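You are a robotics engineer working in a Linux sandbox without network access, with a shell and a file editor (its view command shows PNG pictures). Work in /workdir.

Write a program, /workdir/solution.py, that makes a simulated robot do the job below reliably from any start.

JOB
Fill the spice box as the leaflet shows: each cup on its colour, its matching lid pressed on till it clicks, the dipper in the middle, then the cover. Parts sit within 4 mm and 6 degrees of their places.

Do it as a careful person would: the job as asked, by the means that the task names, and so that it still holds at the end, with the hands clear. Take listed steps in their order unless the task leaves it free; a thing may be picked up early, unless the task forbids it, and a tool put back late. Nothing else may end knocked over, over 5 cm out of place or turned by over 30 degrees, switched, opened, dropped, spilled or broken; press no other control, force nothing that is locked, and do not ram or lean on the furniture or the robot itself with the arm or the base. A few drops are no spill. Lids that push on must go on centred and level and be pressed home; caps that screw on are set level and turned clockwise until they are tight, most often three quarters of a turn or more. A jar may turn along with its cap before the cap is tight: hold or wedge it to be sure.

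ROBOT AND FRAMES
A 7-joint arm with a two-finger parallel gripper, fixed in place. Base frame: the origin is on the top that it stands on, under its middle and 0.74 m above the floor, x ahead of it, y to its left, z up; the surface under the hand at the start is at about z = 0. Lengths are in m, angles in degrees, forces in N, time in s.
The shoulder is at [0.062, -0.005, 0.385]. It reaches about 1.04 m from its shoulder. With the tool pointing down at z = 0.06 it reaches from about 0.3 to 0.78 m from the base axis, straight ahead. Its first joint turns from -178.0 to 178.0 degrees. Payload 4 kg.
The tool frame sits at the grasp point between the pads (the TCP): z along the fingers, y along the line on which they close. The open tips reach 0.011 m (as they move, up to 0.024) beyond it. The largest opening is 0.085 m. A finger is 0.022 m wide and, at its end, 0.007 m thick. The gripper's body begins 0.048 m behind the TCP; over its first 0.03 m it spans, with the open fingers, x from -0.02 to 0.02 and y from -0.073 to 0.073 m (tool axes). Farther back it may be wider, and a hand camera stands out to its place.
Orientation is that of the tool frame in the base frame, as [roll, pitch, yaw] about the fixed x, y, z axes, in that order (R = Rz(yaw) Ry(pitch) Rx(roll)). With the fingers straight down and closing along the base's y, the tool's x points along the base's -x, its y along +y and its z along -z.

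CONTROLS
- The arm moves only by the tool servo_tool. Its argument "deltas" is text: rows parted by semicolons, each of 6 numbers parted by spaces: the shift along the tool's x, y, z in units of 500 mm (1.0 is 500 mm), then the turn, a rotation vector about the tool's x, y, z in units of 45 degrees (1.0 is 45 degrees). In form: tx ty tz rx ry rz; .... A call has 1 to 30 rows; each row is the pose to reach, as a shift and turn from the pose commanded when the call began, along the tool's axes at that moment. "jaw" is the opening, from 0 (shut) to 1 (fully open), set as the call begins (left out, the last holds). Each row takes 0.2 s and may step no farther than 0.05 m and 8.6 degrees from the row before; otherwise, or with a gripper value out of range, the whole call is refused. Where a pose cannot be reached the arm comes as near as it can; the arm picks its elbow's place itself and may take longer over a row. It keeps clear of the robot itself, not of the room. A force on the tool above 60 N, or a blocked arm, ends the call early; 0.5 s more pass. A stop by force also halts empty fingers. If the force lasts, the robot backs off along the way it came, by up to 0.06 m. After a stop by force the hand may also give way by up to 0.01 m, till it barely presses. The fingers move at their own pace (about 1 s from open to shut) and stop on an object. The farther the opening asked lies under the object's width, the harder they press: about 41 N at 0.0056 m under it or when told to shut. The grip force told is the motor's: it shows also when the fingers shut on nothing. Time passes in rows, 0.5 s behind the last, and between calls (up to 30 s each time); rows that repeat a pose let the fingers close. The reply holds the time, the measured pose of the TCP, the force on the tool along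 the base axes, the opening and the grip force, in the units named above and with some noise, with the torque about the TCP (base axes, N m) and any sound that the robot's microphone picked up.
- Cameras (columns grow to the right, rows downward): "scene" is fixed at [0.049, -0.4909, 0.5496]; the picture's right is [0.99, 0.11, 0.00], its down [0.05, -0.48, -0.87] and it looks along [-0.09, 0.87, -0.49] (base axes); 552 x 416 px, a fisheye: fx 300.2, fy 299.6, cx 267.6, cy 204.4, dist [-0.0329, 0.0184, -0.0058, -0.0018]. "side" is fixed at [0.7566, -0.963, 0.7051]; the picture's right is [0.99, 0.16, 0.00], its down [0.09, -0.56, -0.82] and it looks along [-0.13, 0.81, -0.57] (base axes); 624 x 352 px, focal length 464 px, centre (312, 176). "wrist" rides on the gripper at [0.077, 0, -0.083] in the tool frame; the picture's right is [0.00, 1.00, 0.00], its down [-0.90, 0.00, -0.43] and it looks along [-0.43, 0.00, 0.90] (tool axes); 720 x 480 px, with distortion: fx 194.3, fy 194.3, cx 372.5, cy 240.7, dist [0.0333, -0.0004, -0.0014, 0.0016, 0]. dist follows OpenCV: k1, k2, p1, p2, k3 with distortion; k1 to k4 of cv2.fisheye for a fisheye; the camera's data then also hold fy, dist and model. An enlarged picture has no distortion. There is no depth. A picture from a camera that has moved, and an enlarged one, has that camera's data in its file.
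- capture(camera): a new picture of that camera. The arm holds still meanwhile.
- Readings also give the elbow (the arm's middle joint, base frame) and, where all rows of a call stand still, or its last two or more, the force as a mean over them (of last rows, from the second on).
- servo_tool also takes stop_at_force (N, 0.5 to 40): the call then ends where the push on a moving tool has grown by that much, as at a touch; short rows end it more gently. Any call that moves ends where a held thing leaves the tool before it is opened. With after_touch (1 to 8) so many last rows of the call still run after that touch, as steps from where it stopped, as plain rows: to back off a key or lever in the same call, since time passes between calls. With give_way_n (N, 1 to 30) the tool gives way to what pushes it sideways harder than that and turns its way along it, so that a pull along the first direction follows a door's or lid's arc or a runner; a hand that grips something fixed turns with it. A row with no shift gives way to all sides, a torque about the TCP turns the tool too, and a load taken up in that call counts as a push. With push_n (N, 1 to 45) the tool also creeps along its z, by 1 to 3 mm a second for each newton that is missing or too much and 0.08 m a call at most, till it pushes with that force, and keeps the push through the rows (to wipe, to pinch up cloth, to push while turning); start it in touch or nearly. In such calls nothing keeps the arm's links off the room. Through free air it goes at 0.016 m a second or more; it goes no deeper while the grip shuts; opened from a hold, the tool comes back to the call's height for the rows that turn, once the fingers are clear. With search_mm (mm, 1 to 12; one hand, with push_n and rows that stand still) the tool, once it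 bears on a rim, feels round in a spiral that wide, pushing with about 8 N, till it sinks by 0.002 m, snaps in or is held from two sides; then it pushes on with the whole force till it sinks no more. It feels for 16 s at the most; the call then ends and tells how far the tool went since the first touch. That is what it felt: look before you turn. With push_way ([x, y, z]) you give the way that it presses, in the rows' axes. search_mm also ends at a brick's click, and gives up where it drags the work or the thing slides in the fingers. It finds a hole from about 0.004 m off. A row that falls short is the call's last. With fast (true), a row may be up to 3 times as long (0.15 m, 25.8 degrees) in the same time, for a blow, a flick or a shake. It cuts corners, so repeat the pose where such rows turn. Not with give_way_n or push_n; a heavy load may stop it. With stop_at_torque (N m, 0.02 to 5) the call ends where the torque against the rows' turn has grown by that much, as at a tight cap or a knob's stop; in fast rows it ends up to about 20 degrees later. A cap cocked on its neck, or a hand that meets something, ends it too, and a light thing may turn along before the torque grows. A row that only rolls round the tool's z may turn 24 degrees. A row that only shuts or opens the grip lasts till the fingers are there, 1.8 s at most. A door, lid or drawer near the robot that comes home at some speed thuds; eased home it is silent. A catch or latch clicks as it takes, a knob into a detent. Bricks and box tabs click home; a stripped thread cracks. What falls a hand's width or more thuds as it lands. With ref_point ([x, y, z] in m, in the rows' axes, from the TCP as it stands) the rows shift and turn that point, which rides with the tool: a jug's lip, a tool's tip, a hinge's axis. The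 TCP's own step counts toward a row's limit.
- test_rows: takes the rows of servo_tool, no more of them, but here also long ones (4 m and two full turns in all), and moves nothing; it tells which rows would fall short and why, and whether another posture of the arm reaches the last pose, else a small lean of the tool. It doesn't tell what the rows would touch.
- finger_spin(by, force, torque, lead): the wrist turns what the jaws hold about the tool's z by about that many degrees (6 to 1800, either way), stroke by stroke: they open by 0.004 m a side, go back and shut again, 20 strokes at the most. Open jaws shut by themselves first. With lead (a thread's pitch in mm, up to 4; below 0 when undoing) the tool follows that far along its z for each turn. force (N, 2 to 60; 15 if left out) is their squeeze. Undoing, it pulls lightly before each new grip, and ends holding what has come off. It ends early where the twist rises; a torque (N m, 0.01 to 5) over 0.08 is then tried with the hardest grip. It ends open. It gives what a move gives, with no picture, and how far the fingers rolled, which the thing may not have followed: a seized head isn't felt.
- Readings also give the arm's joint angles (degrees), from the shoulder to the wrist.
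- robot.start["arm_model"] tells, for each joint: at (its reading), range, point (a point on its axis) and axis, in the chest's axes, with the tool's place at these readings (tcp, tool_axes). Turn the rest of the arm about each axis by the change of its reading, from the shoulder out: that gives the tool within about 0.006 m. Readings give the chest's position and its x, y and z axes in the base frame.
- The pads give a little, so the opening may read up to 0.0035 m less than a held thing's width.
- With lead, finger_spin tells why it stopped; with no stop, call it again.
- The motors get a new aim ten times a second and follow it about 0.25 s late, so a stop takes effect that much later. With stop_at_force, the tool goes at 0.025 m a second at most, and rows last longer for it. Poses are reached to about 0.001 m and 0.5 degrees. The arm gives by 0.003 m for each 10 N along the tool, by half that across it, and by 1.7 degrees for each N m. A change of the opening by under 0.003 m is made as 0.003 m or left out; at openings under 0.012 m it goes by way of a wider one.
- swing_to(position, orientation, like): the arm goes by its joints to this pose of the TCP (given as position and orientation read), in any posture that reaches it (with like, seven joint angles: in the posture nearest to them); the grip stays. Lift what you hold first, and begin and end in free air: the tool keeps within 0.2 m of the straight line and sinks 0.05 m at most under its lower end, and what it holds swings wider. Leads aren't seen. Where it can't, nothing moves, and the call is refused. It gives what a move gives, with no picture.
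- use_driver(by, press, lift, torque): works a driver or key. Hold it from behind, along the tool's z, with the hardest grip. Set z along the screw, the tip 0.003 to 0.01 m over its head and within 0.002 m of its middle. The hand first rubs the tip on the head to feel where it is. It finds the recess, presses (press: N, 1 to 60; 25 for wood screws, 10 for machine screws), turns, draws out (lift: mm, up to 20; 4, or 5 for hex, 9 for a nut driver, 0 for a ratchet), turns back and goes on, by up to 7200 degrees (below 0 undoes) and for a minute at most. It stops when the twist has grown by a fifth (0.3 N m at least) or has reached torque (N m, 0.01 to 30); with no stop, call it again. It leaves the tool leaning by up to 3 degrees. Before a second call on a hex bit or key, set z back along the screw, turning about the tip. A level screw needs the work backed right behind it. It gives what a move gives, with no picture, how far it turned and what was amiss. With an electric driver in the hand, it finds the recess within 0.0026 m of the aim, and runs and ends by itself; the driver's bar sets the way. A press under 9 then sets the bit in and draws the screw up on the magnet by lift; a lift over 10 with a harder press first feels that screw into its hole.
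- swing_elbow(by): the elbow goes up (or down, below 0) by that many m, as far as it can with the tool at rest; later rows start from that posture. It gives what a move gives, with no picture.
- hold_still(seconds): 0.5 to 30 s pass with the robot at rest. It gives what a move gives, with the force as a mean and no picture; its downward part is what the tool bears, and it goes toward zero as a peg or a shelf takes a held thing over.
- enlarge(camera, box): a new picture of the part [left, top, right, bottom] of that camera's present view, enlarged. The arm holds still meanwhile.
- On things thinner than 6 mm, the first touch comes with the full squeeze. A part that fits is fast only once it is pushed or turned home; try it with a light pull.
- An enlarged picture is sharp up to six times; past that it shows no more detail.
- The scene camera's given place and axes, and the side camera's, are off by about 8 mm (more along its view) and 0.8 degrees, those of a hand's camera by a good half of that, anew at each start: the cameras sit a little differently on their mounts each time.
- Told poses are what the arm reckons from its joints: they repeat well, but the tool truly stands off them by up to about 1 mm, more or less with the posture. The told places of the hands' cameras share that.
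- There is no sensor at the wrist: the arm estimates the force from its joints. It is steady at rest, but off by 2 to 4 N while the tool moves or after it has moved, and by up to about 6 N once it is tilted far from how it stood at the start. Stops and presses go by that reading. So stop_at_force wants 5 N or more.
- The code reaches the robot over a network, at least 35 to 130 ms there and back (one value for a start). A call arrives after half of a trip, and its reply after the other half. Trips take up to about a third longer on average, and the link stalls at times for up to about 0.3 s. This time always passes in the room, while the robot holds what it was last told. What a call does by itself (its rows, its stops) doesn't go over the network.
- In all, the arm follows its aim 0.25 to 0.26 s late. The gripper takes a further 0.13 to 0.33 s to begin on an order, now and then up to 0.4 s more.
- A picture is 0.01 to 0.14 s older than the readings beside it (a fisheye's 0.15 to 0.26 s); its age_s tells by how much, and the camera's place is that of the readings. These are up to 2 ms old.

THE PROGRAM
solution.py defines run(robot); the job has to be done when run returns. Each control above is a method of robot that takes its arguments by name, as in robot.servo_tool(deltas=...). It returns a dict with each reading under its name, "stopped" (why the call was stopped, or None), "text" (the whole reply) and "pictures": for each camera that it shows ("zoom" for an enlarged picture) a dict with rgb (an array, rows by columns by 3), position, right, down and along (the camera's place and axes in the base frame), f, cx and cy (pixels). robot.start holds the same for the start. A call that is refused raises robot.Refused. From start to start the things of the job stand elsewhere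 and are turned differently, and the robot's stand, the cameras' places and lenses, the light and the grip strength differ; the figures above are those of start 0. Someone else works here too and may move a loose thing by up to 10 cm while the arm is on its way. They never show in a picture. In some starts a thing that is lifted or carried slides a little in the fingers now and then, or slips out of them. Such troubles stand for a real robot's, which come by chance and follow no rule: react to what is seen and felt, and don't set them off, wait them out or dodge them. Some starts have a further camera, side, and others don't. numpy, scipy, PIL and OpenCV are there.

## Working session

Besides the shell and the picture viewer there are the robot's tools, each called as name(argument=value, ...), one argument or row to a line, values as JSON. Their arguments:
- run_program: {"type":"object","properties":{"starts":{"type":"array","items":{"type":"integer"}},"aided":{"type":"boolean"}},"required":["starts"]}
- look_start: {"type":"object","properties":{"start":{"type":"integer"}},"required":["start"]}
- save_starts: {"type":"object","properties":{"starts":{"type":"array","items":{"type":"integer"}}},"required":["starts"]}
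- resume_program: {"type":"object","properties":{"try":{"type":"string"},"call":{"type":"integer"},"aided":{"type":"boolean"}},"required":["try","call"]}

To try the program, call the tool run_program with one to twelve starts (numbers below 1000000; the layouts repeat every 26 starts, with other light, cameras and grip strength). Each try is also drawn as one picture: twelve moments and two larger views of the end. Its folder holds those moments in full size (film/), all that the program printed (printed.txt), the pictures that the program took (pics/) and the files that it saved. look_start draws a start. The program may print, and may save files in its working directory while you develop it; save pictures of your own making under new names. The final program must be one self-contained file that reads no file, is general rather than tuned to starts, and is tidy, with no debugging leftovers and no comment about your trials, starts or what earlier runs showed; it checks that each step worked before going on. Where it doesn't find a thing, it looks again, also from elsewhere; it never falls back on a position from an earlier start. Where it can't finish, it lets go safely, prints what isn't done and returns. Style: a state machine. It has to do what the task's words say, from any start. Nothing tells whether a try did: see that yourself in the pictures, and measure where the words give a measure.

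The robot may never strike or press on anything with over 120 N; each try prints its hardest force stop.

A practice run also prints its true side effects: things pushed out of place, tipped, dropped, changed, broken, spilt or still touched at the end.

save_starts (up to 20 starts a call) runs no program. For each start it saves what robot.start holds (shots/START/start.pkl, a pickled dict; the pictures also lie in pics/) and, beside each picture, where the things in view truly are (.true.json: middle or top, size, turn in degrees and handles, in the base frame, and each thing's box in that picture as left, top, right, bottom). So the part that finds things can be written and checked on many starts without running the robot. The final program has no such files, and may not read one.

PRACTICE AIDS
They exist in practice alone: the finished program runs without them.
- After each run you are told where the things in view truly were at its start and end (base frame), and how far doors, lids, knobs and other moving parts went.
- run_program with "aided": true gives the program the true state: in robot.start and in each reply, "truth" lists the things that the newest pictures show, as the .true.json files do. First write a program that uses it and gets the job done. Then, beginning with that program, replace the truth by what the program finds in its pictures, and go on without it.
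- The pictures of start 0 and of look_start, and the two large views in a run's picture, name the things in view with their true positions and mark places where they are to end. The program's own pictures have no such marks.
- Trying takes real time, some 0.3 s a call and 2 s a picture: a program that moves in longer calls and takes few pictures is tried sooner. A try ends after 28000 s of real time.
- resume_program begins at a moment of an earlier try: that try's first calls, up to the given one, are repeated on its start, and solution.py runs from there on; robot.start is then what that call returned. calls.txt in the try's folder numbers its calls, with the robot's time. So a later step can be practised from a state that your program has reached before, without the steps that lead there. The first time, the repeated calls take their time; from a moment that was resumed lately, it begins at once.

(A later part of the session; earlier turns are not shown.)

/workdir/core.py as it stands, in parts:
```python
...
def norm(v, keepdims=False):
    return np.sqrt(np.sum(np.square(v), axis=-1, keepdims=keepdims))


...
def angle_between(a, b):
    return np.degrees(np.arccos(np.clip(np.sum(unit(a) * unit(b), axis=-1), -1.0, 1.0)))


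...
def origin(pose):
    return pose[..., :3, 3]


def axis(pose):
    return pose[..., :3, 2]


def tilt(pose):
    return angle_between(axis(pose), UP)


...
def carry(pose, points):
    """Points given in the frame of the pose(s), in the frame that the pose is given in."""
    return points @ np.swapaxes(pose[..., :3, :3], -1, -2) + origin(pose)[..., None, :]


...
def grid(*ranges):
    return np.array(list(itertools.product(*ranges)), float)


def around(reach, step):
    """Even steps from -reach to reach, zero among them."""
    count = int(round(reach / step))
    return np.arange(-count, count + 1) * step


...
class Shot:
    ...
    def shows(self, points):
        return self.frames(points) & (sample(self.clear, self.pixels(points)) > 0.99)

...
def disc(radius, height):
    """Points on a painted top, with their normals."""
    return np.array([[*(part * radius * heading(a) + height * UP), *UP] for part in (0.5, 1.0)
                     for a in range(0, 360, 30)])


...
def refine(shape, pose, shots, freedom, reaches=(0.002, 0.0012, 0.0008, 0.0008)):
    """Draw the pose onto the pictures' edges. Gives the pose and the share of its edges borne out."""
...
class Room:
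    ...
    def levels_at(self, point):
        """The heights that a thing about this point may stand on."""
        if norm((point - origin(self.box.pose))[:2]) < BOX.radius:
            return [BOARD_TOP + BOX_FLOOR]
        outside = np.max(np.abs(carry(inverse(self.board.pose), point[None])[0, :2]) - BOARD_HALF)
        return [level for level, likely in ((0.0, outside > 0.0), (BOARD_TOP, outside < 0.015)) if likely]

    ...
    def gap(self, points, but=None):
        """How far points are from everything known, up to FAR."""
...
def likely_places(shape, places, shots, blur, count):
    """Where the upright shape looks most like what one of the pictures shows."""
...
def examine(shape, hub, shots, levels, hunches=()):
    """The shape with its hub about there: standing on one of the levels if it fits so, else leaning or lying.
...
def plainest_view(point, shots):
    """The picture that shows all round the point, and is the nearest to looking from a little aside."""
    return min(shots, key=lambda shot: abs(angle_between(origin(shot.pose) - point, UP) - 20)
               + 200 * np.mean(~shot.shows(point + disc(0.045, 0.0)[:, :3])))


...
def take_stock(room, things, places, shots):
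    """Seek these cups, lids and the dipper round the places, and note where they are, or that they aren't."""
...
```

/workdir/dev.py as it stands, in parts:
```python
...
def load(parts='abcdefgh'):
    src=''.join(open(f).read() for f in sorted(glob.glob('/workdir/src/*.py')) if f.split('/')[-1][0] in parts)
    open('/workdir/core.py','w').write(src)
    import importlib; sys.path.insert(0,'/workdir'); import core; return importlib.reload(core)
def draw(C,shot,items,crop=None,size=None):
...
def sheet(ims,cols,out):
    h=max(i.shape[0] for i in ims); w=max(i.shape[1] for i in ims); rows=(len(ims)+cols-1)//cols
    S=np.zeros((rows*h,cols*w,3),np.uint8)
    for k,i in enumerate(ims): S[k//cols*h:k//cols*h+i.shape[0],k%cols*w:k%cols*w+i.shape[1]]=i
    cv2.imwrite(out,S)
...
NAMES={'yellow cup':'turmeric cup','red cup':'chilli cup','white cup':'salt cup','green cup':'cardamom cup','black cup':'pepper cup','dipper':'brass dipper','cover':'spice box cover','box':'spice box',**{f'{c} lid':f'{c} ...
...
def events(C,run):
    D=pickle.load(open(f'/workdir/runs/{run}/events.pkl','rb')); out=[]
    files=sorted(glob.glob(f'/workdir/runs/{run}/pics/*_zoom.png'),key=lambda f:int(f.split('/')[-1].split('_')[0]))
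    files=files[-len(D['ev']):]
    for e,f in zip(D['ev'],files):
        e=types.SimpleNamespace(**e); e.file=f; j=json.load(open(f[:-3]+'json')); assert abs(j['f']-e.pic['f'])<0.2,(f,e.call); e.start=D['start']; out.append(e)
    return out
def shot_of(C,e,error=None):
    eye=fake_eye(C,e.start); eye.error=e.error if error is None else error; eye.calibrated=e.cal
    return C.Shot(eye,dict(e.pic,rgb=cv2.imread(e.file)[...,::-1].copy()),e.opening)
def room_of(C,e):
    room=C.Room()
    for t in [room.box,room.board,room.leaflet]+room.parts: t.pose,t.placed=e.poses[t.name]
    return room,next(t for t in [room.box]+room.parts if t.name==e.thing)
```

```bash
cd /workdir && L(){ grep -v 'J#' runs/012_start$1/log.txt | awk "/$2/{f=1} f" | head -$3 | cut -c1-200; echo =====; }; L 5 '^#80 ' 14;  L 18 'APPROACH .green cup' 36; L 21 'APPROACH .dipper' 75; awk '/APPROACH .dipper/{f=1} f' runs/012_start6/log.txt | head -70 | cut -c1-200
```

```text
#80 737s t=190 RELEASE [white cup]
      #81 [469.2  14.9  60. ] F [-0.1, -1.3, -3.1] op 61.6 0.1 
      #82 [472.6  17.5 126.7] F [-0.6, 0.1, -1.8] op 61.6 0.0 
   !! Trouble('the arm fell short of its goal')
#82 749s t=193 RECOVER [white cup]
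#82 749s t=193 SEEK [white cup]
      white cup NONE 
#86 781s t=202 LIST_PARTS [white cup]
      yellow cup [386.9 -71.5  24. ] t0.0 ERR [ 2.9 -3.5  0. ] t0 y-87.0
      red cup [458.9 -60.2  24. ] t0.0 ERR [ 3.9 -1.2  0. ] t0 y67.0
      white cup NONE
      green cup [820.1 137.5 -11.8] t15.0 ERR [  0.7  -9.1 -12.5] t0 y-138.0
      black cup [591.5  45.1   0.8] t10.5 ERR [ -4.4   1.  -11.5] t0 y45.0
      yellow lid [696.6 390.3   7.6] t15.8 ERR [-0.9 -0.2 -0.9] t18 y126.0
=====
#77 579s t=164 APPROACH [green cup]
      plan_grasp w50 lean 36 pick twist -5 lean [ -9.2 -19.9   0. ]
      examine 1 [836.1 260.    7.8] t18.2 y11 share 0.83
      green cup [836.1 260.    7.8] t18.2 ERR [ 1.7 -0.2  0.7] t17 y-60.0 
#79 594s t=170 APPROACH [green cup]
      plan_grasp w50 lean 36 pick twist -4 lean [ -9.2 -19.9   0. ]
      examine 2 [835.7 259.9   8.3] t18.8 y54 share 0.77
      green cup [835.7 259.9   8.3] t18.8 ERR [ 1.7 -0.5  1.2] t17 y-60.0 
#81 603s t=172 APPROACH [green cup]
   !! Trouble('there is no way to grip it')
#81 603s t=172 RECOVER [green cup]
#81 603s t=172 SEEK [green cup]
      green cup [836.6 259.8   7.7] t18.0 ERR [ 2.1 -0.6  0.6] t17 y-60.0 
#83 615s t=176 CHOOSE_PART [green cup]
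#83 615s t=176 APPROACH [green cup]
      plan_grasp w50 lean 36 pick twist -5 lean [ -9.1 -20.1   0. ]
      examine 1 [836.3 260.    7.7] t18.2 y58 share 0.84
      green cup [836.3 260.    7.7] t18.2 ERR [ 1.8 -0.2  0.7] t17 y-60.0 
#85 632s t=181 APPROACH [green cup]
      plan_grasp w50 lean 36 pick twist -4 lean [ -9.2 -20.    0. ]
      examine 2 [835.7 260.3   7.9] t18.7 y134 share 0.75
      green cup [835.7 260.3   7.9] t18.7 ERR [ 1.9 -0.4  0.8] t17 y-60.0 
#87 641s t=184 APPROACH [green cup]
   !! Trouble('there is no way to grip it')
#87 641s t=184 RECOVER [green cup]
#87 641s t=184 SEEK [green cup]
      green cup [836.4 259.8   7.6] t18.1 ERR [ 2.  -0.6  0.6] t17 y-60.0 
#89 651s t=187 CHOOSE_PART [green cup]
#89 651s t=187 APPROACH [green cup]
      plan_grasp w50 lean 36 pick twist 12 lean [ -4.7 -18.5   0. ]
      examine 1 [836.9 260.    7.6] t17.9 y55 share 0.82
      green cup [836.9 260.    7.6] t17.9 ERR [ 2.5 -0.4  0.6] t17 y-60.0 
#91 667s t=193 APPROACH [green cup]
      plan_grasp w50 lean 36 pick twist 12 lean [ -4.7 -18.6   0. ]
      examine 2 [836.9 259.8   7.5] t18.1 y41 share 0.85
      green cup [836.9 259.8   7.5] t18.1 ERR [ 2.5 -0.5  0.5] t17 y-60.0 
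=====
#187 1497s t=392 APPROACH [dipper]
      plan_grasp w28 lean 102 pick twist 30 lean [ -0.  -12.7   0. ]
      examine 1 [749.4 290.   14. ] t89.5 y-40 share 0.70
      dipper [749.4 290.   14. ] t89.5 y-40.1 ERR [ 1.6 -0.9  0.2] t88 y-42.0 
#189 1515s t=397 APPROACH [dipper]
      plan_grasp w28 lean 102 pick twist -150 lean [ 0.  12.5  0. ]
      examine 2 [749.  290.1  14.3] t90.5 y-39 share 0.61
      dipper [749.  290.1  14.3] t90.5 y-39.3 ERR [ 1.1 -0.8  0. ] t88 y-42.0 
#191 1535s t=403 APPROACH [dipper]
      plan_grasp w28 lean 102 pick twist -151 lean [ 0.  11.5  0. ]
      dipper [749.  290.1  14.3] t90.5 y-39.3 ERR [ 1.1 -0.8  0. ] t88 y-42.0 
#191 1536s t=403 GRIP [dipper]
      #192 [751.8 294.3  66.8] F [-0.3, 0.1, -1.6] op 46.4 0.0 
      #193 [757.1 299.9  32.4] F [0.1, -0.5, -1.4] op 46.4 0.1 8.0
      #194 [757.1 300.   32.4] F [0.2, -0.6, -1.3] op 27.2 17.5 
#194 1563s t=412 CARRY_OVER [dipper]
      plan_landing [565.  257.1  26. ] stopover True twist -27
#196 1592s t=419 ALIGN [dipper]
      find_held [567.  256.6 102.1] t90.7 y87 share 0.57 slid [-0.3  2.3  0.7] turn [ 6.8  0.3 -0.3]
      plan_landing [565.  257.1  26.2] stopover True twist -26
#198 1603s t=422 SET_DOWN [dipper]
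      #199 [554.  257.7  44.1] F [-0.5, 0.4, -1.9] op 26.8 17.5 8.0 stopped in row 12: the force on the tool changed by as much as was ask
      short -1.0 lateral [0.9 0.1]
#199 1617s t=425 RELEASE [dipper]
      #200 [553.1 257.6  44.3] F [-0.1, 0.5, -2.1] op 39.2 0.1 
      #201 [567.2 257.7 112.5] F [-0.1, 0.2, -1.3] op 39.2 0.0 
#201 1628s t=428 CHECK [dipper]
      dipper [565.  257.1  26.2] t90.7 y88.1 ERR [-0.9 -0.5 -0.2] t88 y86.0 goal [565.  257.1  26.2] y88.1
#201 1628s t=428 CHOOSE_PART [dipper]
#201 1628s t=428 APPROACH [dipper]
      plan_grasp w2 lean 24 pick twist -85 lean [ 55.1 -49.6   0. ]
      examine 1 [567.2 256.9  26.8] t92.5 y90 share 0.59
      dipper [567.2 256.9  26.8] t92.5 y90.0 ERR [ 1.2 -1.4 -0.5] t88 y86.0 
#203 1639s t=430 APPROACH [dipper]
      plan_grasp w28 lean 36 pick twist -52 lean [  0.  -56.5   0. ]
      examine 2 [567.3 257.2  25.8] t88.0 y87 share 0.65
      dipper [567.3 257.2  25.8] t88.0 y86.9 ERR [ 1.3 -1.   0.9] t88 y86.0 
#205 1660s t=437 APPROACH [dipper]
      plan_grasp w2 lean 30 pick twist -71 lean [ 48.1 -45.5   0. ]
      examine 2 [567.9 257.   25.6] t88.8 y87 share 0.71
      dipper [567.9 257.   25.6] t88.8 y87.0 ERR [ 1.9 -1.1  0.2] t88 y86.0 
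#207 1675s t=443 APPROACH [dipper]
      plan_grasp w2 lean 24 pick twist -82 lean [ 54.  -48.1   0. ]
      dipper [567.9 257.   25.6] t88.8 y87.0 ERR [ 1.9 -1.1  0.2] t88 y86.0 
#207 1676s t=443 GRIP [dipper]
      #208 [467.9 254.7  51.9] F [-0.1, -0.9, -1.4] op 20.4 0.1 
      #209 [498.  262.4  42.7] F [-0.7, -0.2, -1.9] op 20.4 0.2 8.0 stopped in row 10: the force on the tool changed by as much as was ask
   !! Trouble('the fingers touched something')
#209 1692s t=449 RECOVER [dipper]
#211 1700s t=452 SEEK [dipper]
      dipper [563.3 256.7   9.7] t84.7 y88.1 ERR [ -2.6  -1.5 -13.6] t88 y86.0 
#213 1715s t=456 CHOOSE_PART [dipper]
#213 1715s t=456 APPROACH [dipper]
   !! Trouble('there is no way to grip it')
#213 1717s t=456 RECOVER [dipper]
#213 1717s t=456 SEEK [dipper]
      dipper [564.2 256.5   9.7] t90.3 y87.9 ERR [ -1.8  -1.4 -16.5] t88 y86.0 
#215 1732s t=461 CHOOSE_PART [dipper]
#215 1732s t=461 APPROACH [dipper]
   !! Trouble('there is no way to grip it')
#215 1733s t=461 RECOVER [dipper]
#215 1733s t=461 SEEK [dipper]
      dipper [567.1 257.6  25.9] t88.4 y89.8 ERR [ 1.1 -1.4  0.8] t88 y86.0 
#217 1747s t=466 CHOOSE_PART [dipper]
#217 1747s t=466 APPROACH [dipper]
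      plan_grasp w2 lean 36 pick twist -55 lean [  4.6 -52.3   0. ]
      examine 1 [566.1 249.8  25.9] t84.2 y89 share 0.60
      dipper [566.1 249.8  25.9] t84.2 y88.7 ERR [ 0.3 -8.2  2.9] t88 y86.0 
#219 1766s t=472 APPROACH [dipper]
      plan_grasp w2 lean 36 pick twist -53 lean [ -7.8 -47.9   0. ]
      examine 2 [567.1 257.5  25.9] t87.9 y86 share 0.71
      dipper [567.1 257.5  25.9] t87.9 y86.3 ERR [ 1.1 -0.7  1. ] t88 y86.0 
#221 1784s t=477 APPROACH [dipper]
      plan_grasp w8 lean 36 pick twist -42 lean [-50.1 -39.1   0. ]
      examine 2 [567.3 257.3  25.7] t87.9 y86 share 0.68
=====
#190 1526s t=391 APPROACH [dipper]
      plan_grasp w28 lean 108 pick twist 22 lean [ -0.  -21.2   0. ]
        J#191 [20.6, 47.4, 9.8, 94.8, 2.1, 28.8, -45.8] elbow 0.67 twist -24
        J#192 [46.6, 70.3, 22.9, 55.3, 4.5, 42.5, -65.2] elbow 0.53 twist -44
      examine 1 [778.7 312.7  14. ] t88.2 y131 share 0.69
      dipper [778.7 312.7  14. ] t88.2 y131.1 ERR [0.6 0.1 0.9] t88 y131.0 
#193 1548s t=398 APPROACH [dipper]
      plan_grasp w28 lean 108 pick twist 22 lean [ -0.  -19.8   0. ]
        J#194 [13.5, 70.8, -19.4, 48.0, 14.2, 44.6, 17.3] elbow 0.53 twist -59
      examine 2 [778.9 312.6  13.8] t88.4 y131 share 0.76
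      dipper [778.9 312.6  13.8] t88.4 y131.4 ERR [0.8 0.1 0.6] t88 y131.0 
#195 1564s t=402 APPROACH [dipper]
      plan_grasp w28 lean 108 pick twist 22 lean [  0.  -19.6   0. ]
      dipper [778.9 312.6  13.8] t88.4 y131.4 ERR [0.8 0.1 0.6] t88 y131.0 
#195 1565s t=402 GRIP [dipper]
      #196 [776.4 311.   64.7] F [-0.9, -0.8, 1.7] op 46.3 0.0 
        J#196 [14.7, 75.7, -19.2, 42.4, 14.0, 45.5, 18.0] elbow 0.49 twist 23
      #197 [786.  319.2  32.1] F [-0.7, -0.8, 0.5] op 46.3 0.0 8.0
        J#197 [15.9, 80.8, -19.0, 36.1, 13.8, 46.4, 18.9] elbow 0.45 twist 22
      #198 [786.  319.4  32.1] F [-0.7, -0.8, 0.7] op 26.9 25.0 
        J#198 [15.9, 80.8, -19.0, 36.1, 13.8, 46.3, 18.8] elbow 0.45 twist 22
#198 1591s t=410 CARRY_OVER [dipper]
        J#199 [15.7, 72.1, -19.3, 36.8, 12.8, 54.3, 18.2] elbow 0.52 twist 22
      plan_landing [574.8 238.6  25.9] stopover True twist 155
        J#200 [4.1, 72.3, -47.9, 54.7, 34.4, 83.3, 134.1] elbow 0.52 twist 22
#200 1620s t=417 ALIGN [dipper]
      find_held [575.8 239.3 103.2] t89.4 y-95 share 0.72 slid [-0.7  0.9 -0.1] turn [-0.3 -0.9 -0.2]
      plan_landing [574.8 238.6  26. ] stopover True twist 154
        J#202 [4.4, 77.3, -46.1, 55.1, 36.0, 77.9, 135.0] elbow 0.48 twist 154
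#202 1632s t=420 SET_DOWN [dipper]
      #203 [564.2 238.9  44. ] F [1.5, 0.7, 1.5] op 26.9 24.5 8.0 stopped in row 12: the force on the tool changed by as much as was ask
        J#203 [4.9, 78.7, -45.4, 54.6, 36.4, 77.0, 135.1] elbow 0.47 twist 154
      short -0.3 lateral [0.  0.3]
#203 1643s t=422 RELEASE [dipper]
      #204 [564.2 238.8  43.9] F [1.7, 0.7, 0.9] op 39.1 0.0 
        J#204 [4.9, 78.7, -45.4, 54.6, 36.4, 77.0, 135.1] elbow 0.47 twist 154
      #205 [587.2 237.7 110.2] F [-0.1, 0.5, 0.4] op 39.1 0.1 
        J#205 [6.0, 75.1, -46.3, 47.5, 34.2, 85.9, 137.8] elbow 0.50 twist 154
#205 1652s t=425 CHECK [dipper]
      dipper [574.8 238.6  26. ] t89.4 y-95.3 ERR [-0.1  1.   0.3] t88 y-96.0 goal [574.8 238.6  26. ] y-95.3
#205 1652s t=425 CHOOSE_PART [dipper]
#205 1652s t=425 APPROACH [dipper]
      plan_grasp w28 lean 36 pick twist -53 lean [ -0.  -53.4   0. ]
        J#206 [5.8, 51.5, -23.0, 87.4, 20.4, 43.6, 50.1] elbow 0.65 twist 155
      examine 1 [575.2 238.5  26. ] t88.2 y-97 share 0.69
      dipper [575.2 238.5  26. ] t88.2 y-96.5 ERR [0.3 0.7 0.9] t88 y-96.0 
#207 1668s t=430 APPROACH [dipper]
      plan_grasp w28 lean 36 pick twist -51 lean [ -0.  -52.2   0. ]
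        J#208 [45.8, 63.5, -11.2, 127.1, -54.3, -66.4, -3.0] elbow 0.57 twist 66
      examine 2 [575.2 238.6  24.9] t88.7 y-96 share 0.71
      dipper [575.2 238.6  24.9] t88.7 y-96.2 ERR [ 0.3  1.1 -0.4] t88 y-96.0 
#209 1685s t=436 APPROACH [dipper]
      plan_grasp w28 lean 36 pick twist -52 lean [  0.  -52.7   0. ]
      dipper [575.2 238.6  24.9] t88.7 y-96.2 ERR [ 0.3  1.1 -0.4] t88 y-96.0 
#209 1686s t=436 GRIP [dipper]
      #210 [516.7 243.4  57.5] F [-2.4, -2.7, 0.6] op 46.3 0.0 
        J#210 [43.1, 66.7, -9.9, 122.4, -51.5, -65.0, -1.5] elbow 0.55 twist -59
      #211 [543.9 240.8  37. ] F [-2.3, -1.4, 1.4] op 46.3 0.1 8.0
        J#211 [41.2, 69.6, -8.1, 117.9, -49.1, -63.3, -0.9] elbow 0.53 twist -56
      #212 [543.8 240.9  37.1] F [-2.1, -1.3, 1.8] op 26.9 25.2 
        J#212 [41.2, 69.6, -8.1, 117.9, -49.1, -63.4, -0.9] elbow 0.53 twist -52
#212 1714s t=445 CARRY_OVER [dipper]
        J#213 [41.0, 55.1, -8.9, 123.2, -55.1, -57.4, 7.2] elbow 0.63 twist -52
      plan_landing [495.  197.1  12. ] stopover True twist -43
        J#214 [-14.9, 73.0, -54.6, 70.2, -156.8, -76.8, 114.5] elbow 0.51 twist -53
#214 1742s t=451 ALIGN [dipper]
      find_held [493.2 200.  102.2] t0.3 y-168 share 0.68 slid [-1.7  0.4  2.2] turn [-1.4  0.1 -2. ]
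      plan_landing [495.  197.1  12. ] stopover True twist -34
        J#216 [-8.9, 82.5, -53.7, 60.5, -149.7, -82.1, 124.9] elbow 0.45 twist -43
#216 1756s t=454 SET_DOWN [dipper]
```

```bash
cd /workdir && awk '/^#216 /{f=1} f' runs/012_start6/log.txt | head -60 | cut -c1-200; grep -v 'J#' runs/012_start21/log.txt | awk '/^#221 /{f=1} f' | head -62 | cut -c1-160
```

```text
#216 1756s t=454 SET_DOWN [dipper]
      #217 [507.9 192.3  43.4] F [1.4, 0.6, 1.6] op 26.9 25.0 8.0 stopped in row 13: the force on the tool changed by as much as was ask
        J#217 [-8.3, 83.7, -52.0, 59.7, -150.1, -80.9, 126.2] elbow 0.44 twist -34
      short -0.7 lateral [-0.4 -0.2]
#217 1770s t=457 RELEASE [dipper]
      #218 [508.  192.4  43.4] F [0.7, 1.4, 0.8] op 39.1 0.1 
        J#218 [-8.0, 83.5, -51.9, 59.7, -150.0, -81.0, 125.8] elbow 0.44 twist -34
      #219 [546.5 177.2 100.3] F [0.0, 2.9, 0.5] op 39.1 0.1 
        J#219 [-7.0, 81.2, -53.7, 49.7, -151.1, -91.7, 128.4] elbow 0.45 twist -34
#219 1779s t=460 CHECK [dipper]
      dipper [495.  197.1  12. ] t0.0 y-155.6 ERR [-3.   0.1 -0. ] t0 y-157.0 goal [495.  197.1  12. ] y-155.6
#219 1779s t=460 CHOOSE_PART [dipper]
#219 1779s t=460 APPROACH [dipper]
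      plan_grasp w2 lean 6 pick twist -86 lean [-0.  6.  0.]
        J#220 [-8.9, 58.3, -56.1, 103.1, -121.8, -55.7, 131.1] elbow 0.61 twist -32
      examine 1 [498.4 197.2  12. ] t0.0 y-157 share 0.70
      dipper [498.4 197.2  12. ] t0.0 y-156.9 ERR [ 0.4  0.2 -0. ] t0 y-157.0 
#221 1796s t=465 APPROACH [dipper]
      plan_grasp w2 lean 6 pick twist -87 lean [-0.  6.  0.]
        J#222 [-6.5, 48.6, -41.4, 100.5, -144.8, -44.4, 63.0] elbow 0.67 twist 0
      examine 2 [498.3 197.3  12. ] t0.0 y-156 share 0.70
      dipper [498.3 197.3  12. ] t0.0 y-156.4 ERR [ 0.3  0.3 -0. ] t0 y-157.0 
#223 1821s t=472 APPROACH [dipper]
      plan_grasp w2 lean 6 pick twist -86 lean [-0.  6.  0.]
      dipper [498.3 197.3  12. ] t0.0 y-156.4 ERR [ 0.3  0.3 -0. ] t0 y-157.0 
#223 1822s t=472 GRIP [dipper]
      #224 [488.5 187.3 114.2] F [-0.6, -0.2, 0.9] op 20.4 0.0 
        J#224 [-4.0, 51.9, -37.9, 100.9, -143.2, -40.3, 62.3] elbow 0.65 twist -86
      #225 [486.7 191.1  79.6] F [-0.1, -0.4, 1.2] op 20.4 0.1 8.0
        J#225 [-2.0, 55.4, -35.2, 101.3, -140.3, -36.2, 59.9] elbow 0.63 twist -86
      #226 [486.8 191.1  79.6] F [-0.1, -0.4, 1.2] op 2.4 37.2 
        J#226 [-2.0, 55.4, -35.2, 101.3, -140.3, -36.2, 59.9] elbow 0.63 twist -86
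#226 1843s t=480 CARRY_OVER [dipper]
        J#227 [-6.3, 46.7, -42.6, 99.5, -147.2, -47.1, 64.3] elbow 0.68 twist -86
      plan_landing [390.1   1.4  24. ] stopover False twist 43
        J#228 [-40.5, 52.2, -68.4, 119.4, -120.0, -61.9, 163.8] elbow 0.65 twist -86
#228 1865s t=486 ALIGN [dipper]
      fit [390.6   1.7  12. ] t0.0 y-44 share 0.75
      find_held [391.3   2.8 102.2] t0.4 y-43 share 0.65 slid [ 1.   1.7 -0.1] turn [ 0.3 -0.  -1.6]
      plan_landing [390.6   1.7  24. ] stopover False twist 41
        J#231 [-35.7, 57.9, -59.7, 122.1, -109.5, -55.3, 154.4] elbow 0.61 twist 43
#231 1879s t=489 SET_DOWN [dipper]
      #232 [399.4  -5.9  91.6] F [-0.3, 0.8, 1.9] op 2.4 37.4 8.0 stopped in row 11: the force on the tool changed by as much as was ask
        J#232 [-34.7, 59.5, -57.6, 122.2, -107.0, -54.0, 152.7] elbow 0.60 twist 41
      short -0.0 lateral [ 0.6 -0.1]
#232 1892s t=492 RELEASE [dipper]
      #233 [399.4  -5.8  91.6] F [-0.3, 0.9, 0.9] op 12.7 0.1 
        J#233 [-34.6, 59.5, -57.6, 122.3, -106.9, -54.0, 152.6] elbow 0.60 twist 41
      #234 [403.4   0.  161.2] F [-1.1, 0.0, 0.0] op 12.7 0.1 
        J#234 [-38.0, 52.0, -65.7, 119.6, -119.2, -59.8, 160.9] elbow 0.65 twist 41
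#234 1902s t=495 CHECK [dipper]
        J#235 [-39.0, 98.7, -112.4, 123.0, -95.0, -117.5, 175.2] elbow 0.33 twist 40 out of reach, approached as far as the arm can: row 6 (row 6: joint 6, 7 at its end (1 is at the shoulder); short b
   !! Trouble('the arm fell short of its goal')
#235 1910s t=498 RECOVER [dipper]
#235 1910s t=498 SEEK [dipper]
        J#236 [-52.4, 68.9, -111.0, 125.8, -115.7, -91.7, 117.1] elbow 0.54 twist 77
        J#238 [-62.9, 55.6, -93.4, 118.0, -127.6, -71.1, 39.4] elbow 0.63 twist 17
      dipper NONE 
#239 1933s t=504 LIST_PARTS [dipper]
        J#240 [-22.1, 61.9, -100.7, 104.9, -115.9, -91.3, 102.5] elbow 0.59 twist -78
#221 1784s t=477 APPROACH [dipper]
      plan_grasp w8 lean 36 pick twist -42 lean [-50.1 -39.1   0. ]
      examine 2 [567.3 257.3  25.7] t87.9 y86 share 0.68
      dipper [567.3 257.3  25.7] t87.9 y86.2 ERR [ 1.3 -0.8  0.8] t88 y86.0 
#223 1799s t=483 APPROACH [dipper]
      plan_grasp w8 lean 36 pick twist -42 lean [-50.3 -39.    0. ]
      dipper [567.3 257.3  25.7] t87.9 y86.2 ERR [ 1.3 -0.8  0.8] t88 y86.0 
#223 1800s t=483 GRIP [dipper]
      #224 [472.3 292.2  60.1] F [-1.3, 0.1, -1.5] op 26.0 0.1 
      #225 [500.4 276.6  44.7] F [-2.0, -0.4, -0.6] op 26.0 0.0 8.0
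      #226 [500.2 276.7  44.8] F [-2.0, -0.3, -0.7] op 8.0 31.4 
#226 1822s t=492 CARRY_OVER [dipper]
      plan_landing [313.3  20.9  24. ] stopover False twist 28
#228 1846s t=497 ALIGN [dipper]
      fit [312.8  21.2  12. ] t0.0 y55 share 0.63
      find_held [314.   20.6 104.2] t0.4 y55 share 0.61 slid [-1.6  0.3 -0.9] turn [ 0.1  0.  -0.1]
      plan_landing [312.8  21.2  24. ] stopover False twist 27
#231 1861s t=500 SET_DOWN [dipper]
      #232 [327.8  42.3  91.5] F [-1.1, -0.5, -0.9] op 8.0 30.5 8.0 stopped in row 11: the force on the tool changed by as much as was ask
      short 0.6 lateral [1.  0.5]
#232 1874s t=503 RELEASE [dipper]
      #233 [327.8  42.2  91.5] F [-1.3, -0.6, -1.3] op 18.8 0.1 
      #234 [351.1  75.6 148. ] F [0.2, 0.6, -1.2] op 18.8 0.1 
#234 1885s t=506 CHECK [dipper]
      examine 1 [314.7  22.3  24. ] t0.0 y55 share 0.65
      dipper [314.7  22.3  24. ] t0.0 y55.4 ERR [ 0.7 -0.7 -0. ] t0 y55.0 goal [312.8  21.2  24. ] y54.5
#237 1906s t=512 CHOOSE_PART [dipper]
      fit [314.1  21.4  12. ] t0.0 y55 share 0.69
#239 1920s t=517 APPROACH [cover]
      plan_grasp w26 lean 6 pick twist -14 lean [-0.  6.  0.]
      fit [ 198.7 -229.3   12. ] t0.0 y0 share 0.77
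      fit [ 198.6 -228.7   12.2] t0.6 y2 share 0.82
      fit [ 198.6 -228.7   12.2] t0.7 y1 share 0.81
      examine 1 [ 198.7 -229.3   12. ] t0.0 y0 share 0.77
      cover [ 198.7 -229.3   12. ] t0.0 ERR [ 0.7 -0.3 -0.5] t0 y45.0 
#241 1934s t=521 APPROACH [cover]
      plan_grasp w26 lean 6 pick twist -14 lean [-0.  6.  0.]
      cover [ 198.7 -229.3   12. ] t0.0 ERR [ 0.7 -0.3 -0.5] t0 y45.0 
#241 1934s t=521 GRIP [cover]
      #242 [ 198.9 -233.5  149.5] F [0.3, 0.4, -2.0] op 44.0 0.0 
      #243 [ 199.1 -230.8  115.5] F [1.4, -0.4, -1.4] op 44.0 0.0 8.0
      #244 [ 199.  -230.6  115.4] F [1.5, 0.1, -0.1] op 27.6 24.6 
#244 1954s t=528 CARRY_OVER [cover]
      plan_landing [314.1  21.4  24. ] stopover False twist -9
#246 1973s t=533 ALIGN [cover]
      find_held [314.1  22.2 125.2] t1.0 y69 share 0.75 slid [-0.7  0.2 -0.1] turn [ 0.2 -0.8 -0. ]
      plan_landing [314.1  21.4  24. ] stopover False twist -9
#248 1980s t=535 SET_DOWN [cover]
      #249 [316.   20.6 181.6] F [0.2, 0.2, -4.1] op 27.6 25.3 8.0
      #250 [316.   21.  142.8] F [0.0, -1.4, -4.4] op 27.6 24.4 8.0
      #251 [316.   21.4 127.5] F [-0.1, 0.2, -4.0] op 27.6 24.7 8.0 stopped in row 11: the force on the tool changed by as much as was ask
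      short 0.5 lateral [-0.1 -0.1]
#251 2016s t=544 RELEASE [cover]
      #252 [316.1  21.4 127.5] F [-0.2, -0.1, -1.4] op 36.8 0.0 
      #253 [322.8  20.6 197.2] F [-1.2, -0.3, -2.4] op 36.8 0.0 
#253 2025s t=546 CHECK [cover]
      examine 1 [315.7  21.5  24. ] t0.0 y0 share 0.77
      cover [315.7  21.5  24. ] t0.0 ERR [ 1.7  0.5 -0.5] t0 y115.0 goal [314.1  21.4  24. ] y69.7
#254 2027s t=546 CHOOSE_PART [cover]
#254 2027s t=546 FINISH [cover]
```

```bash
cd /workdir && cat > t23.py <<'E'
from dev import *
C=load('abcdefgh'); np.set_printoptions(precision=1,suppress=True,legacy='1.25',linewidth=200)
ev=events(C,'012_start10'); E=[e for e in ev if e.state=='list_parts'][:4]; room,_=room_of(C,E[0]); shots=[shot_of(C,e) for e in E]
ex=C.examine; ims=[]
def spy(shape,hub,sh,*a):
    r=ex(shape,hub,sh,*a); print('  ',{C.LID:'lid',C.CUP:'cup',C.DIPPER:'dip'}[shape],hub*1000,C.origin(r[0])*1000,'t%.0f %.2f'%(C.tilt(r[0]),r[1]), C.refine(C.KNOB,r[0],sh,C.SLIDES*0.1,reaches=(0.001,))[1] if shape is C.LID else '')
    if C.norm(hub[:2]-[0.152,0.372])<0.03 or C.norm(hub[:2]-[0.399,0.491])<0.03: ims.append(draw(C,sh[0],[(shape,r[0],(255,0,255))],(hub,0.06),330))
    return r
C.examine=spy
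places=C.carry(room.board.pose,C.grid(C.around(0.66,0.004),C.around(0.3,0.004),[0.0]))
C.take_stock(room,room.parts[:-1],places,shots)
sheet(ims,4,'v/a.png')
E
python3 t23.py; grep -v 'J#' runs/012_start3/log.txt | grep -B5 -A12 'left the tool' | cut -c1-170 | head -60
```

```text
   lid [291.5 561.8  15. ] [290.6 560.4  12. ] t0 0.79 0.5275346302820544
   lid [398.1 480.   15. ] [395.8 499.9   0.8] t24 0.51 0.1492528589745738
   lid [307.9 345.5  15. ] [302.6 353.4  12. ] t0 0.33 0.0472089967034537
   lid [464.5 622.9  15. ] [467.7 621.1   0. ] t0 0.67 0.13325815433507987
   lid [340.9 645.   15. ] [355.2 640.6  28.3] t36 0.64 0.11209314409145453
   lid [317.5 445.4  15. ] [317.8 450.1  12. ] t0 0.82 0.5499763166664725
   lid [197.6 451.4  15. ] [196.1 450.2  12. ] t0 0.76 0.5942065523579475
   lid [396.  356.1  15. ] [380.1 363.7  28.8] t37 0.37 0.10683006183337315
   lid [283.9 345.9  15. ] [285.5 347.6  12. ] t0 0.59 0.1477770941649119
   lid [135.6 568.5  15. ] [139.1 567.7   8.7] t18 0.74 0.5601406548512275
   lid [152.3 372.1  15. ] [150.7 373.2  12. ] t0 0.66 0.24256704589082537
   lid [372.  356.5  15. ] [373.7 356.9  12. ] t0 0.63 0.04168390944541074
   cup [398.3 492.   46. ] [398.2 492.6  12. ] t0 0.62 
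   cup [299.9 349.7  46. ] [298.1 352.1  12. ] t0 0.57 
   cup [348.9 644.9  46. ] [345.7 643.5  12. ] t0 0.64 
   cup [460.5 623.   46. ] [460.1 622.7   0.6] t1 0.78 
   cup [380.1 360.3  46. ] [378.  360.8  12. ] t0 0.59 
   cup [213.5 447.1  46. ] [198.7 456.3  19.2] t17 0.62 
   cup [147.7 576.3  46. ] [134.1 568.4  11.1] t27 0.47 
   cup [309.9 465.5  46. ] [325.7 445.3   2.8] t21 0.38 
   cup [303.6 569.6  46. ] [290.7 557.8  22.5] t25 0.62 
   cup [156.3 376.1  46. ] [148.  375.2  17.8] t14 0.67 
   cup [329.5 441.2  46. ] [313.7 455.6   0.9] t19 0.68 
   cup [198.  471.4  46. ] [192.5 446.2  23. ] t26 0.28 
   dip [233.8 702.8  15. ] [227.9 693.6  13.8] t84 0.41 
   dip [230.4 738.9  15. ] [238.9 757.1  20.3] t106 0.35 
#74 577s t=159 GRIP [green cup]
      #75 [766.8  73.7  71.5] F [1.0, 0.0, 0.5] op 68.4 0.1 
      #76 [766.   73.4  36.9] F [0.3, -0.1, 2.5] op 68.4 0.2 8.0
      #77 [766.   73.5  37.1] F [0.8, -0.5, 2.5] op 50.0 25.7 
#77 596s t=165 CARRY_OVER [green cup]
      #78 [766.2  73.8 127.5] F [-0.3, 0.4, -0.2] op 43.2 0.2  stopped in row 6: the held thing left the tool; the commanded pose is 
   !! Trouble('the arm was stopped on its way (stopped in row 6: the held thing left the tool; the commanded pose is now the measured one)')
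#78 602s t=167 RECOVER [green cup]
      find_held [761.6  60.   97.5] t8.8 y-0 share 0.23 slid [-8.8 -0.8 -7.1] turn [ 2.3 -8.6 -0. ]
#80 606s t=168 SEEK [green cup]
      green cup [742.3  82.    0.6] t1.3 ERR [-0.1 -1.8  0.6] t0 y116.0 
#82 618s t=171 CHOOSE_PART [green cup]
#82 618s t=171 APPROACH [green cup]
      plan_grasp w50 lean 0 pick twist 60 lean [-1.3  0.3  0. ]
      examine 1 [742.4  82.4   0. ] t0.0 y0 share 0.75
      green cup [742.4  82.4   0. ] t0.0 ERR [ 0.4 -1.6  0. ] t0 y116.0 
#84 635s t=177 APPROACH [green cup]
      plan_grasp w50 lean 0 pick twist 61 lean [0. 0. 0.]
      green cup [742.4  82.4   0. ] t0.0 ERR [ 0.4 -1.6  0. ] t0 y116.0 
--
#214 1729s t=430 GRIP [cover]
      #215 [ 186.4 -256.3  149. ] F [0.5, 0.1, 0.2] op 43.9 0.0 
      #216 [ 186.1 -256.2  114. ] F [2.1, -1.2, 1.3] op 43.9 0.1 8.0
      #217 [ 186.2 -256.2  114. ] F [0.4, -0.9, 1.1] op 27.5 42.9 
#217 1751s t=437 CARRY_OVER [cover]
      #218 [ 186.1 -255.4  187.5] F [-0.5, 1.2, 0.7] op 18.7 0.0  stopped in row 4: the held thing left the tool; the commanded pose is 
   !! Trouble('the arm was stopped on its way (stopped in row 4: the held thing left the tool; the commanded pose is now the measured one)')
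#218 1756s t=438 RECOVER [cover]
      find_held [ 220.6 -291.1  133.3] t28.6 y4 share 0.22 slid [-0.6  0.4  5.5] turn [ 0.2 28.6  0. ]
#220 1762s t=439 SEEK [cover]
      find_cover [ 186.4 -256.6   12. ] t0.0 y0 share 0.83
      cover [ 186.4 -256.6   12. ] t0.0 ERR [ 0.4 -0.6 -0.5] t0 y-58.0 
#222 1768s t=442 CHOOSE_PART [cover]
      fit [368.1 -48.   12. ] t0.0 y-140 share 0.62
#224 1776s t=445 APPROACH [cover]
      plan_grasp w26 lean 0 pick twist 4 lean [0. 0. 0.]
      fit [ 186.6 -257.    12. ] t0.0 y0 share 0.77
      fit [ 186.4 -256.7   11.7] t0.7 y-64 share 0.78
      fit [ 186.4 -256.8   11.9] t0.4 y2 share 0.79
```

View /workdir/v/a.png

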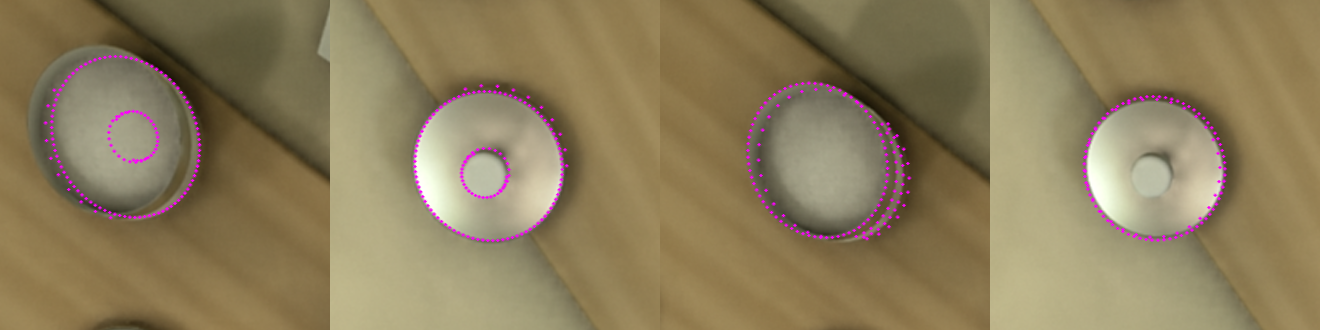

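```bash
cd /workdir && cat > t24.py <<'E'
from dev import *
C=load('abcdefgh'); np.set_printoptions(precision=2,suppress=True,legacy='1.25',linewidth=200)
def two(point,shots):
    a=C.plainest_view(point,shots)
    rest=[s for s in shots if s is not a and s.shows(point+C.disc(0.035,0.0)[:,:3]).mean()>0.8]
    return ([C.plainest_view(point,rest)] if rest else [])+[a]
rows=[]
for run in sys.argv[2:]:
    ev=events(C,run); E=[e for e in ev if e.state=='list_parts'][:4]
    if len(E)<4: continue
    room,_=room_of(C,E[0]); shots=[shot_of(C,e) for e in E]; T=E[-1].truth
    places=C.carry(room.board.pose,C.grid(C.around(0.66,0.004),C.around(0.3,0.004),[0.0])); places=places[room.gap(places+0.03*C.UP)>0.006]+0.006*C.UP
    for shape in (C.LID,C.CUP):
        for pl in C.likely_places(shape,places,shots,0.003,12):
            hub=pl+shape.hub*C.UP; v=two(hub,shots); p,q=C.examine(shape,hub,v,room.levels_at(hub)); c=C.origin(p)+C.axis(p)*(0.021 if shape is C.CUP else 0.013)
            near=min((t for t in room.parts[:-1] if NAMES[t.name] in T),key=lambda t:C.norm((T[NAMES[t.name]]['centre']-c)[:2])); tr=T[NAMES[near.name]]; d=C.norm(tr['centre']-c)
            knob=C.refine(C.KNOB,p,v,C.SLIDES*0.1,reaches=(0.001,))[1] if shape is C.LID else -1
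            each=[C.refine(shape,p,[s],0.3*C.SLIDES,(0.0008,))[1] for s in v]
            rows.append(dict(run=run,shape='lid' if shape is C.LID else 'cup',near=near.name,d=d,q=q,knob=knob,n=len(v),each=each,tilt=C.tilt(p),tt=tr['tilt'],low=C.carry(p,shape.skin)[:,2].min(),ang=C.angle_between(C.origin(v[0].pose)-hub,C.origin(v[-1].pose)-hub)))
pickle.dump(rows,open(sys.argv[1],'wb'))
E
R=($(cd runs; ls -d 01[012]_*)); (timeout 570 python3 t24.py r1.pkl ${R[@]:0:10} > o1.txt 2>&1 &) ; time timeout 570 python3 t24.py r2.pkl ${R[@]:10}; sleep 20; cat o1.txt
cat > t25.py <<'E'
import pickle,numpy as np
np.set_printoptions(precision=2,suppress=True,linewidth=200)
R=pickle.load(open('r1.pkl','rb'))+pickle.load(open('r2.pkl','rb'))
for sh in('lid','cup'):
    good=[r for r in R if r['shape']==sh and sh in r['near'] and r['d']<0.006]; bad=[r for r in R if r['shape']==sh and not(sh in r['near'] and r['d']<0.015)]; mid=[r for r in R if r['shape']==sh and sh in r['near'] and 0.006<=r['d']<0.015]
    print(sh,len(good),len(mid),len(bad),'n',np.bincount([r['n'] for r in good]),'ang',np.percentile([r['ang'] for r in good],[0,10,50,100]))
    print(' good q',np.sort([r['q'] for r in good])[:12],'knob',np.sort([r['knob'] for r in good])[:8],'min each',np.sort([min(r['each']) for r in good])[:8])
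    print(' bad q',np.sort([r['q'] for r in bad])[::-1][:12],'knob',np.sort([r['knob'] for r in bad])[::-1][:8],'min each',np.sort([min(r['each']) for r in bad])[::-1][:8])
    for r in sorted(bad,key=lambda r:-r['q'])[:6]+mid[:6]: print('    ',r['run'],r['near'],'d%.0f q%.2f k%.2f n%d t%.0f/%d low%.0f ang%.0f'%(r['d']*1000,r['q'],r['knob'],r['n'],r['tilt'],r['tt'],r['low']*1000,r['ang']),np.array(r['each']))
E
python3 t25.py
```

```text
lid 94 0 134 n [ 0 14 80] ang [ 0.    0.   28.02 51.32]
 good q [0.54 0.55 0.56 0.56 0.57 0.57 0.58 0.58 0.58 0.58 0.58 0.59] knob [0.24 0.32 0.33 0.38 0.39 0.4  0.4  0.41] min each [0.2  0.25 0.27 0.28 0.28 0.3  0.31 0.31]
 bad q [0.68 0.67 0.66 0.66 0.65 0.65 0.65 0.65 0.64 0.64 0.64 0.64] knob [0.23 0.21 0.2  0.2  0.19 0.18 0.18 0.18] min each [0.67 0.66 0.66 0.66 0.65 0.65 0.65 0.64]
     012_start25 green cup d11 q0.68 k0.15 n1 t0/0 low0 ang0 [0.67]
     012_start10 red cup d9 q0.67 k0.13 n1 t0/0 low0 ang0 [0.66]
     012_start15 red cup d12 q0.66 k0.13 n1 t0/0 low0 ang0 [0.66]
     011_start53 black cup d11 q0.66 k0.09 n1 t0/0 low12 ang0 [0.66]
     011_start13 green cup d9 q0.65 k0.15 n1 t0/0 low0 ang0 [0.65]
     011_start53 red cup d10 q0.65 k0.14 n1 t0/0 low0 ang0 [0.65]
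cup 92 3 133 n [ 0 46 46] ang [ 0.    0.   10.7  45.63]
 good q [0.47 0.5  0.52 0.53 0.54 0.56 0.56 0.56 0.56 0.57 0.57 0.58] knob [-1 -1 -1 -1 -1 -1 -1 -1] min each [0.32 0.35 0.36 0.39 0.4  0.42 0.42 0.44]
 bad q [0.73 0.7  0.69 0.68 0.67 0.66 0.66 0.64 0.59 0.58 0.57 0.56] knob [-1 -1 -1 -1 -1 -1 -1 -1] min each [0.73 0.66 0.64 0.58 0.55 0.55 0.55 0.54]
     012_start5 green cup d16 q0.73 k-1.00 n1 t16/0 low-19 ang0 [0.73]
     012_start9 red lid d12 q0.70 k-1.00 n1 t8/0 low12 ang0 [0.24]
     011_start9 red lid d14 q0.69 k-1.00 n1 t15/0 low12 ang0 [0.23]
     010_start9 red lid d12 q0.68 k-1.00 n1 t10/0 low12 ang0 [0.38]
     012_start10 white lid d14 q0.67 k-1.00 n1 t14/0 low12 ang0 [0.34]
     012_start23 green lid d8 q0.66 k-1.00 n1 t4/0 low-4 ang0 [0.66]
     010_start4 black cup d6 q0.71 k-1.00 n1 t13/0 low12 ang0 [0.49]
     010_start4 yellow cup d10 q0.53 k-1.00 n1 t24/17 low0 ang0 [0.5]
     012_start10 black cup d8 q0.22 k-1.00 n1 t33/0 low-4 ang0 [0.22]
real	2m0.036s
user	1m58.733s
sys	0m0.209s
```

```bash
cd /workdir && cat src/z_collect.py | head -20; grep -l enlarge *.py | head; ls runs/003_start15 runs/004_start4; head -c 1200 runs/003_start15/printed.txt; cat ed.py
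```

```text
import pickle,time
def tpose(t):
    return shifted(spin(t['yaw']),[*t['centre'][:2],t['foot_top_z'][0]])
def run(robot):
    T={}; log=[]; t0=time.time(); enl=robot.enlarge
    class R:
        def __getattr__(s,k): return getattr(robot,k)
        def enlarge(s,**k):
            z=enl(**k); log.append(dict(pic=z['pictures']['zoom'],opening=arm.opening,what=what))
            for t in z.get('truth') or []: T[t['name']]=t
            return z
    arm=Arm(R()); eye=Eye(arm); room=Room(); low=[1,0]
    def move(goal):
        arm.go(*route(room,arm.aim,arm.twist,goal,hand_points(arm.opening))); low[0]=min(low[0],arm.reply['elbow'][2])
    for t in robot.start['truth']: T[t['name']]=t
    try:
        side=1 if arm.pose[1,3]>0 else -1; what='over'
        for a in (80,27,-27,-80):
            move(hand_pose(heading(a*side)*0.36+[0.06,0,0.35],a*side,15)); eye.enlarge([0,0,720,480])
        room.box.pose=tpose(T['spice box']); room.cover.pose=tpose(T['spice box cover'])
core.py
lib0.py
solution.py
runs/003_start15:
pics

runs/004_start4:
calls.txt
film
film.png
pics
printed.txt
solution.py
def edit(name,*pairs):
    import glob
    p=glob.glob(f'/workdir/src/{name}_*.py'); p=[x for x in p if 'collect' not in x][0]; s=open(p).read()
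    for a,b in zip(pairs[::2],pairs[1::2]):
        assert s.count(a)==1,(s.count(a),a)
        s=s.replace(a,b)
    open(p,'w').write(s)head: cannot open 'runs/003_start15/printed.txt' for reading: No such file or directory
```

```bash
cd /workdir && grep -n -B2 -A4 enlarge lib0.py | head -40; grep -n "enlarge" runs/004_start4/solution.py runs/005_start4/solution.py | head; head -c 1500 runs/004_start4/printed.txt
```

```text
47-    c=project(pic,P)[0]; d=np.linalg.norm(np.array(P)-pic['position']); h=pic['f']*rad/d*1.2
48-    box=[int(max(0,c[0]-h*1.5)),int(max(0,c[1]-h)),int(min(720,c[0]+h*1.5)),int(min(480,c[1]+h))]
49:    r=robot.enlarge(camera='wrist',box=box); return r,box
50-def zoom_on(robot,pic,P,rad,cam='wrist'):
51-    H,W=pic['rgb'].shape[:2]
52-    c=project(pic,P)[0]; d=(np.array(P)-pic['position'])@pic['along']; h=max(pic['f']*rad/d*1.2,H/12)
53-    h=min(h,H/2-1); w=min(h*W/H,W/2-1)
54-    c=np.clip(c,[w,h],[W-w,H-h])
55-    box=[int(c[0]-w),int(c[1]-h),int(c[0]+w),int(c[1]+h)]
56:    r=robot.enlarge(camera=cam,box=box); return r,box
57-CAM_AT=np.array([0.077,0,-0.083])
58-def view_pose(target,yaw,tilt,dist,ang=0.0):
59-    """TCP pose from which the camera sees target at dist, ang degrees above its axis"""
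60-    R=down(yaw,tilt); a=np.radians(-25.5+ang)
runs/005_start4/solution.py:14:    for box in ([200,60,380,180],[340,60,520,180]): robot.enlarge(camera='wrist',box=box)
/workdir/runs/004_start4 ['Refused', 'start']
['spice box', 'chilli cup', 'turmeric cup', 'pepper cup', 'cardamom cup', 'salt cup', 'brass dipper', 'spice box cover', 'red knobbed lid', 'yellow knobbed lid', 'black knobbed lid', 'green knobbed lid', 'white knobbed lid', 'spice box leaflet', 'pale work board']
clock: 1.4
position: [0.514, -0.0771, 0.3503]
orientation: [-180.0, 0.0, 180.0]
force: [-0.1, -0.5, -0.2]
torque: [0.16, -0.13, 0.01]
opening: 0.085
grasp_force: 0.0
joint angles: [17.3, 26.4, 41.1, 88.6, -17.9, 71.7, -153.6]
elbow: [0.244, 0.0499, 0.76]
joints allow a turn about the tool's z of: [60.0, -360.0]
chest position: [-0.0001, 0.0, 0.3848]
chest axes: [[1.0, 0.0001, 0.0], [-0.0001, 1.0, 0.0], [0.0, 0.0, 1.0]] dict_keys(['stopped', 'text', 'clock', 'position', 'orientation', 'force', 'torque', 'opening', 'grasp_force', 'joint angles', 'elbow', "joints allow a turn about the tool's z of", 'chest position', 'chest axes', 'truth', 'pictures']) []
clock: 9.5
position: [0.4496, -0.0007, 0.2998]
orientation: [180.0, -0.1, 0.1]
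force: [0.3, 0.4, 0.4]
torque: [0.06, 0.09, 0.07]
opening: 0.085
grasp_force: 0.0
joint angles: [-12.9, 18.9, -16.4, 105.8, 6.4, 56.1, -6.2]
elbow: [0.19, -0.0349, 0.7841]
chest position: [-0.0001, 0.0, 0.3848]
chest axes: [[1.0, 0.0, 0.0], [0.0, 1.0, 0.0], [0.0, 0.0, 1.0]]
[413, 0, 720, 112] {'position': array([ 0.5257, -0.0007,  0.3835]), 'right': array([ 2.8e-03, -1.0e+00, -1.0e-04]), 'down': array([-0.904 , -0.0025,  0.4277]), 'along': array
```

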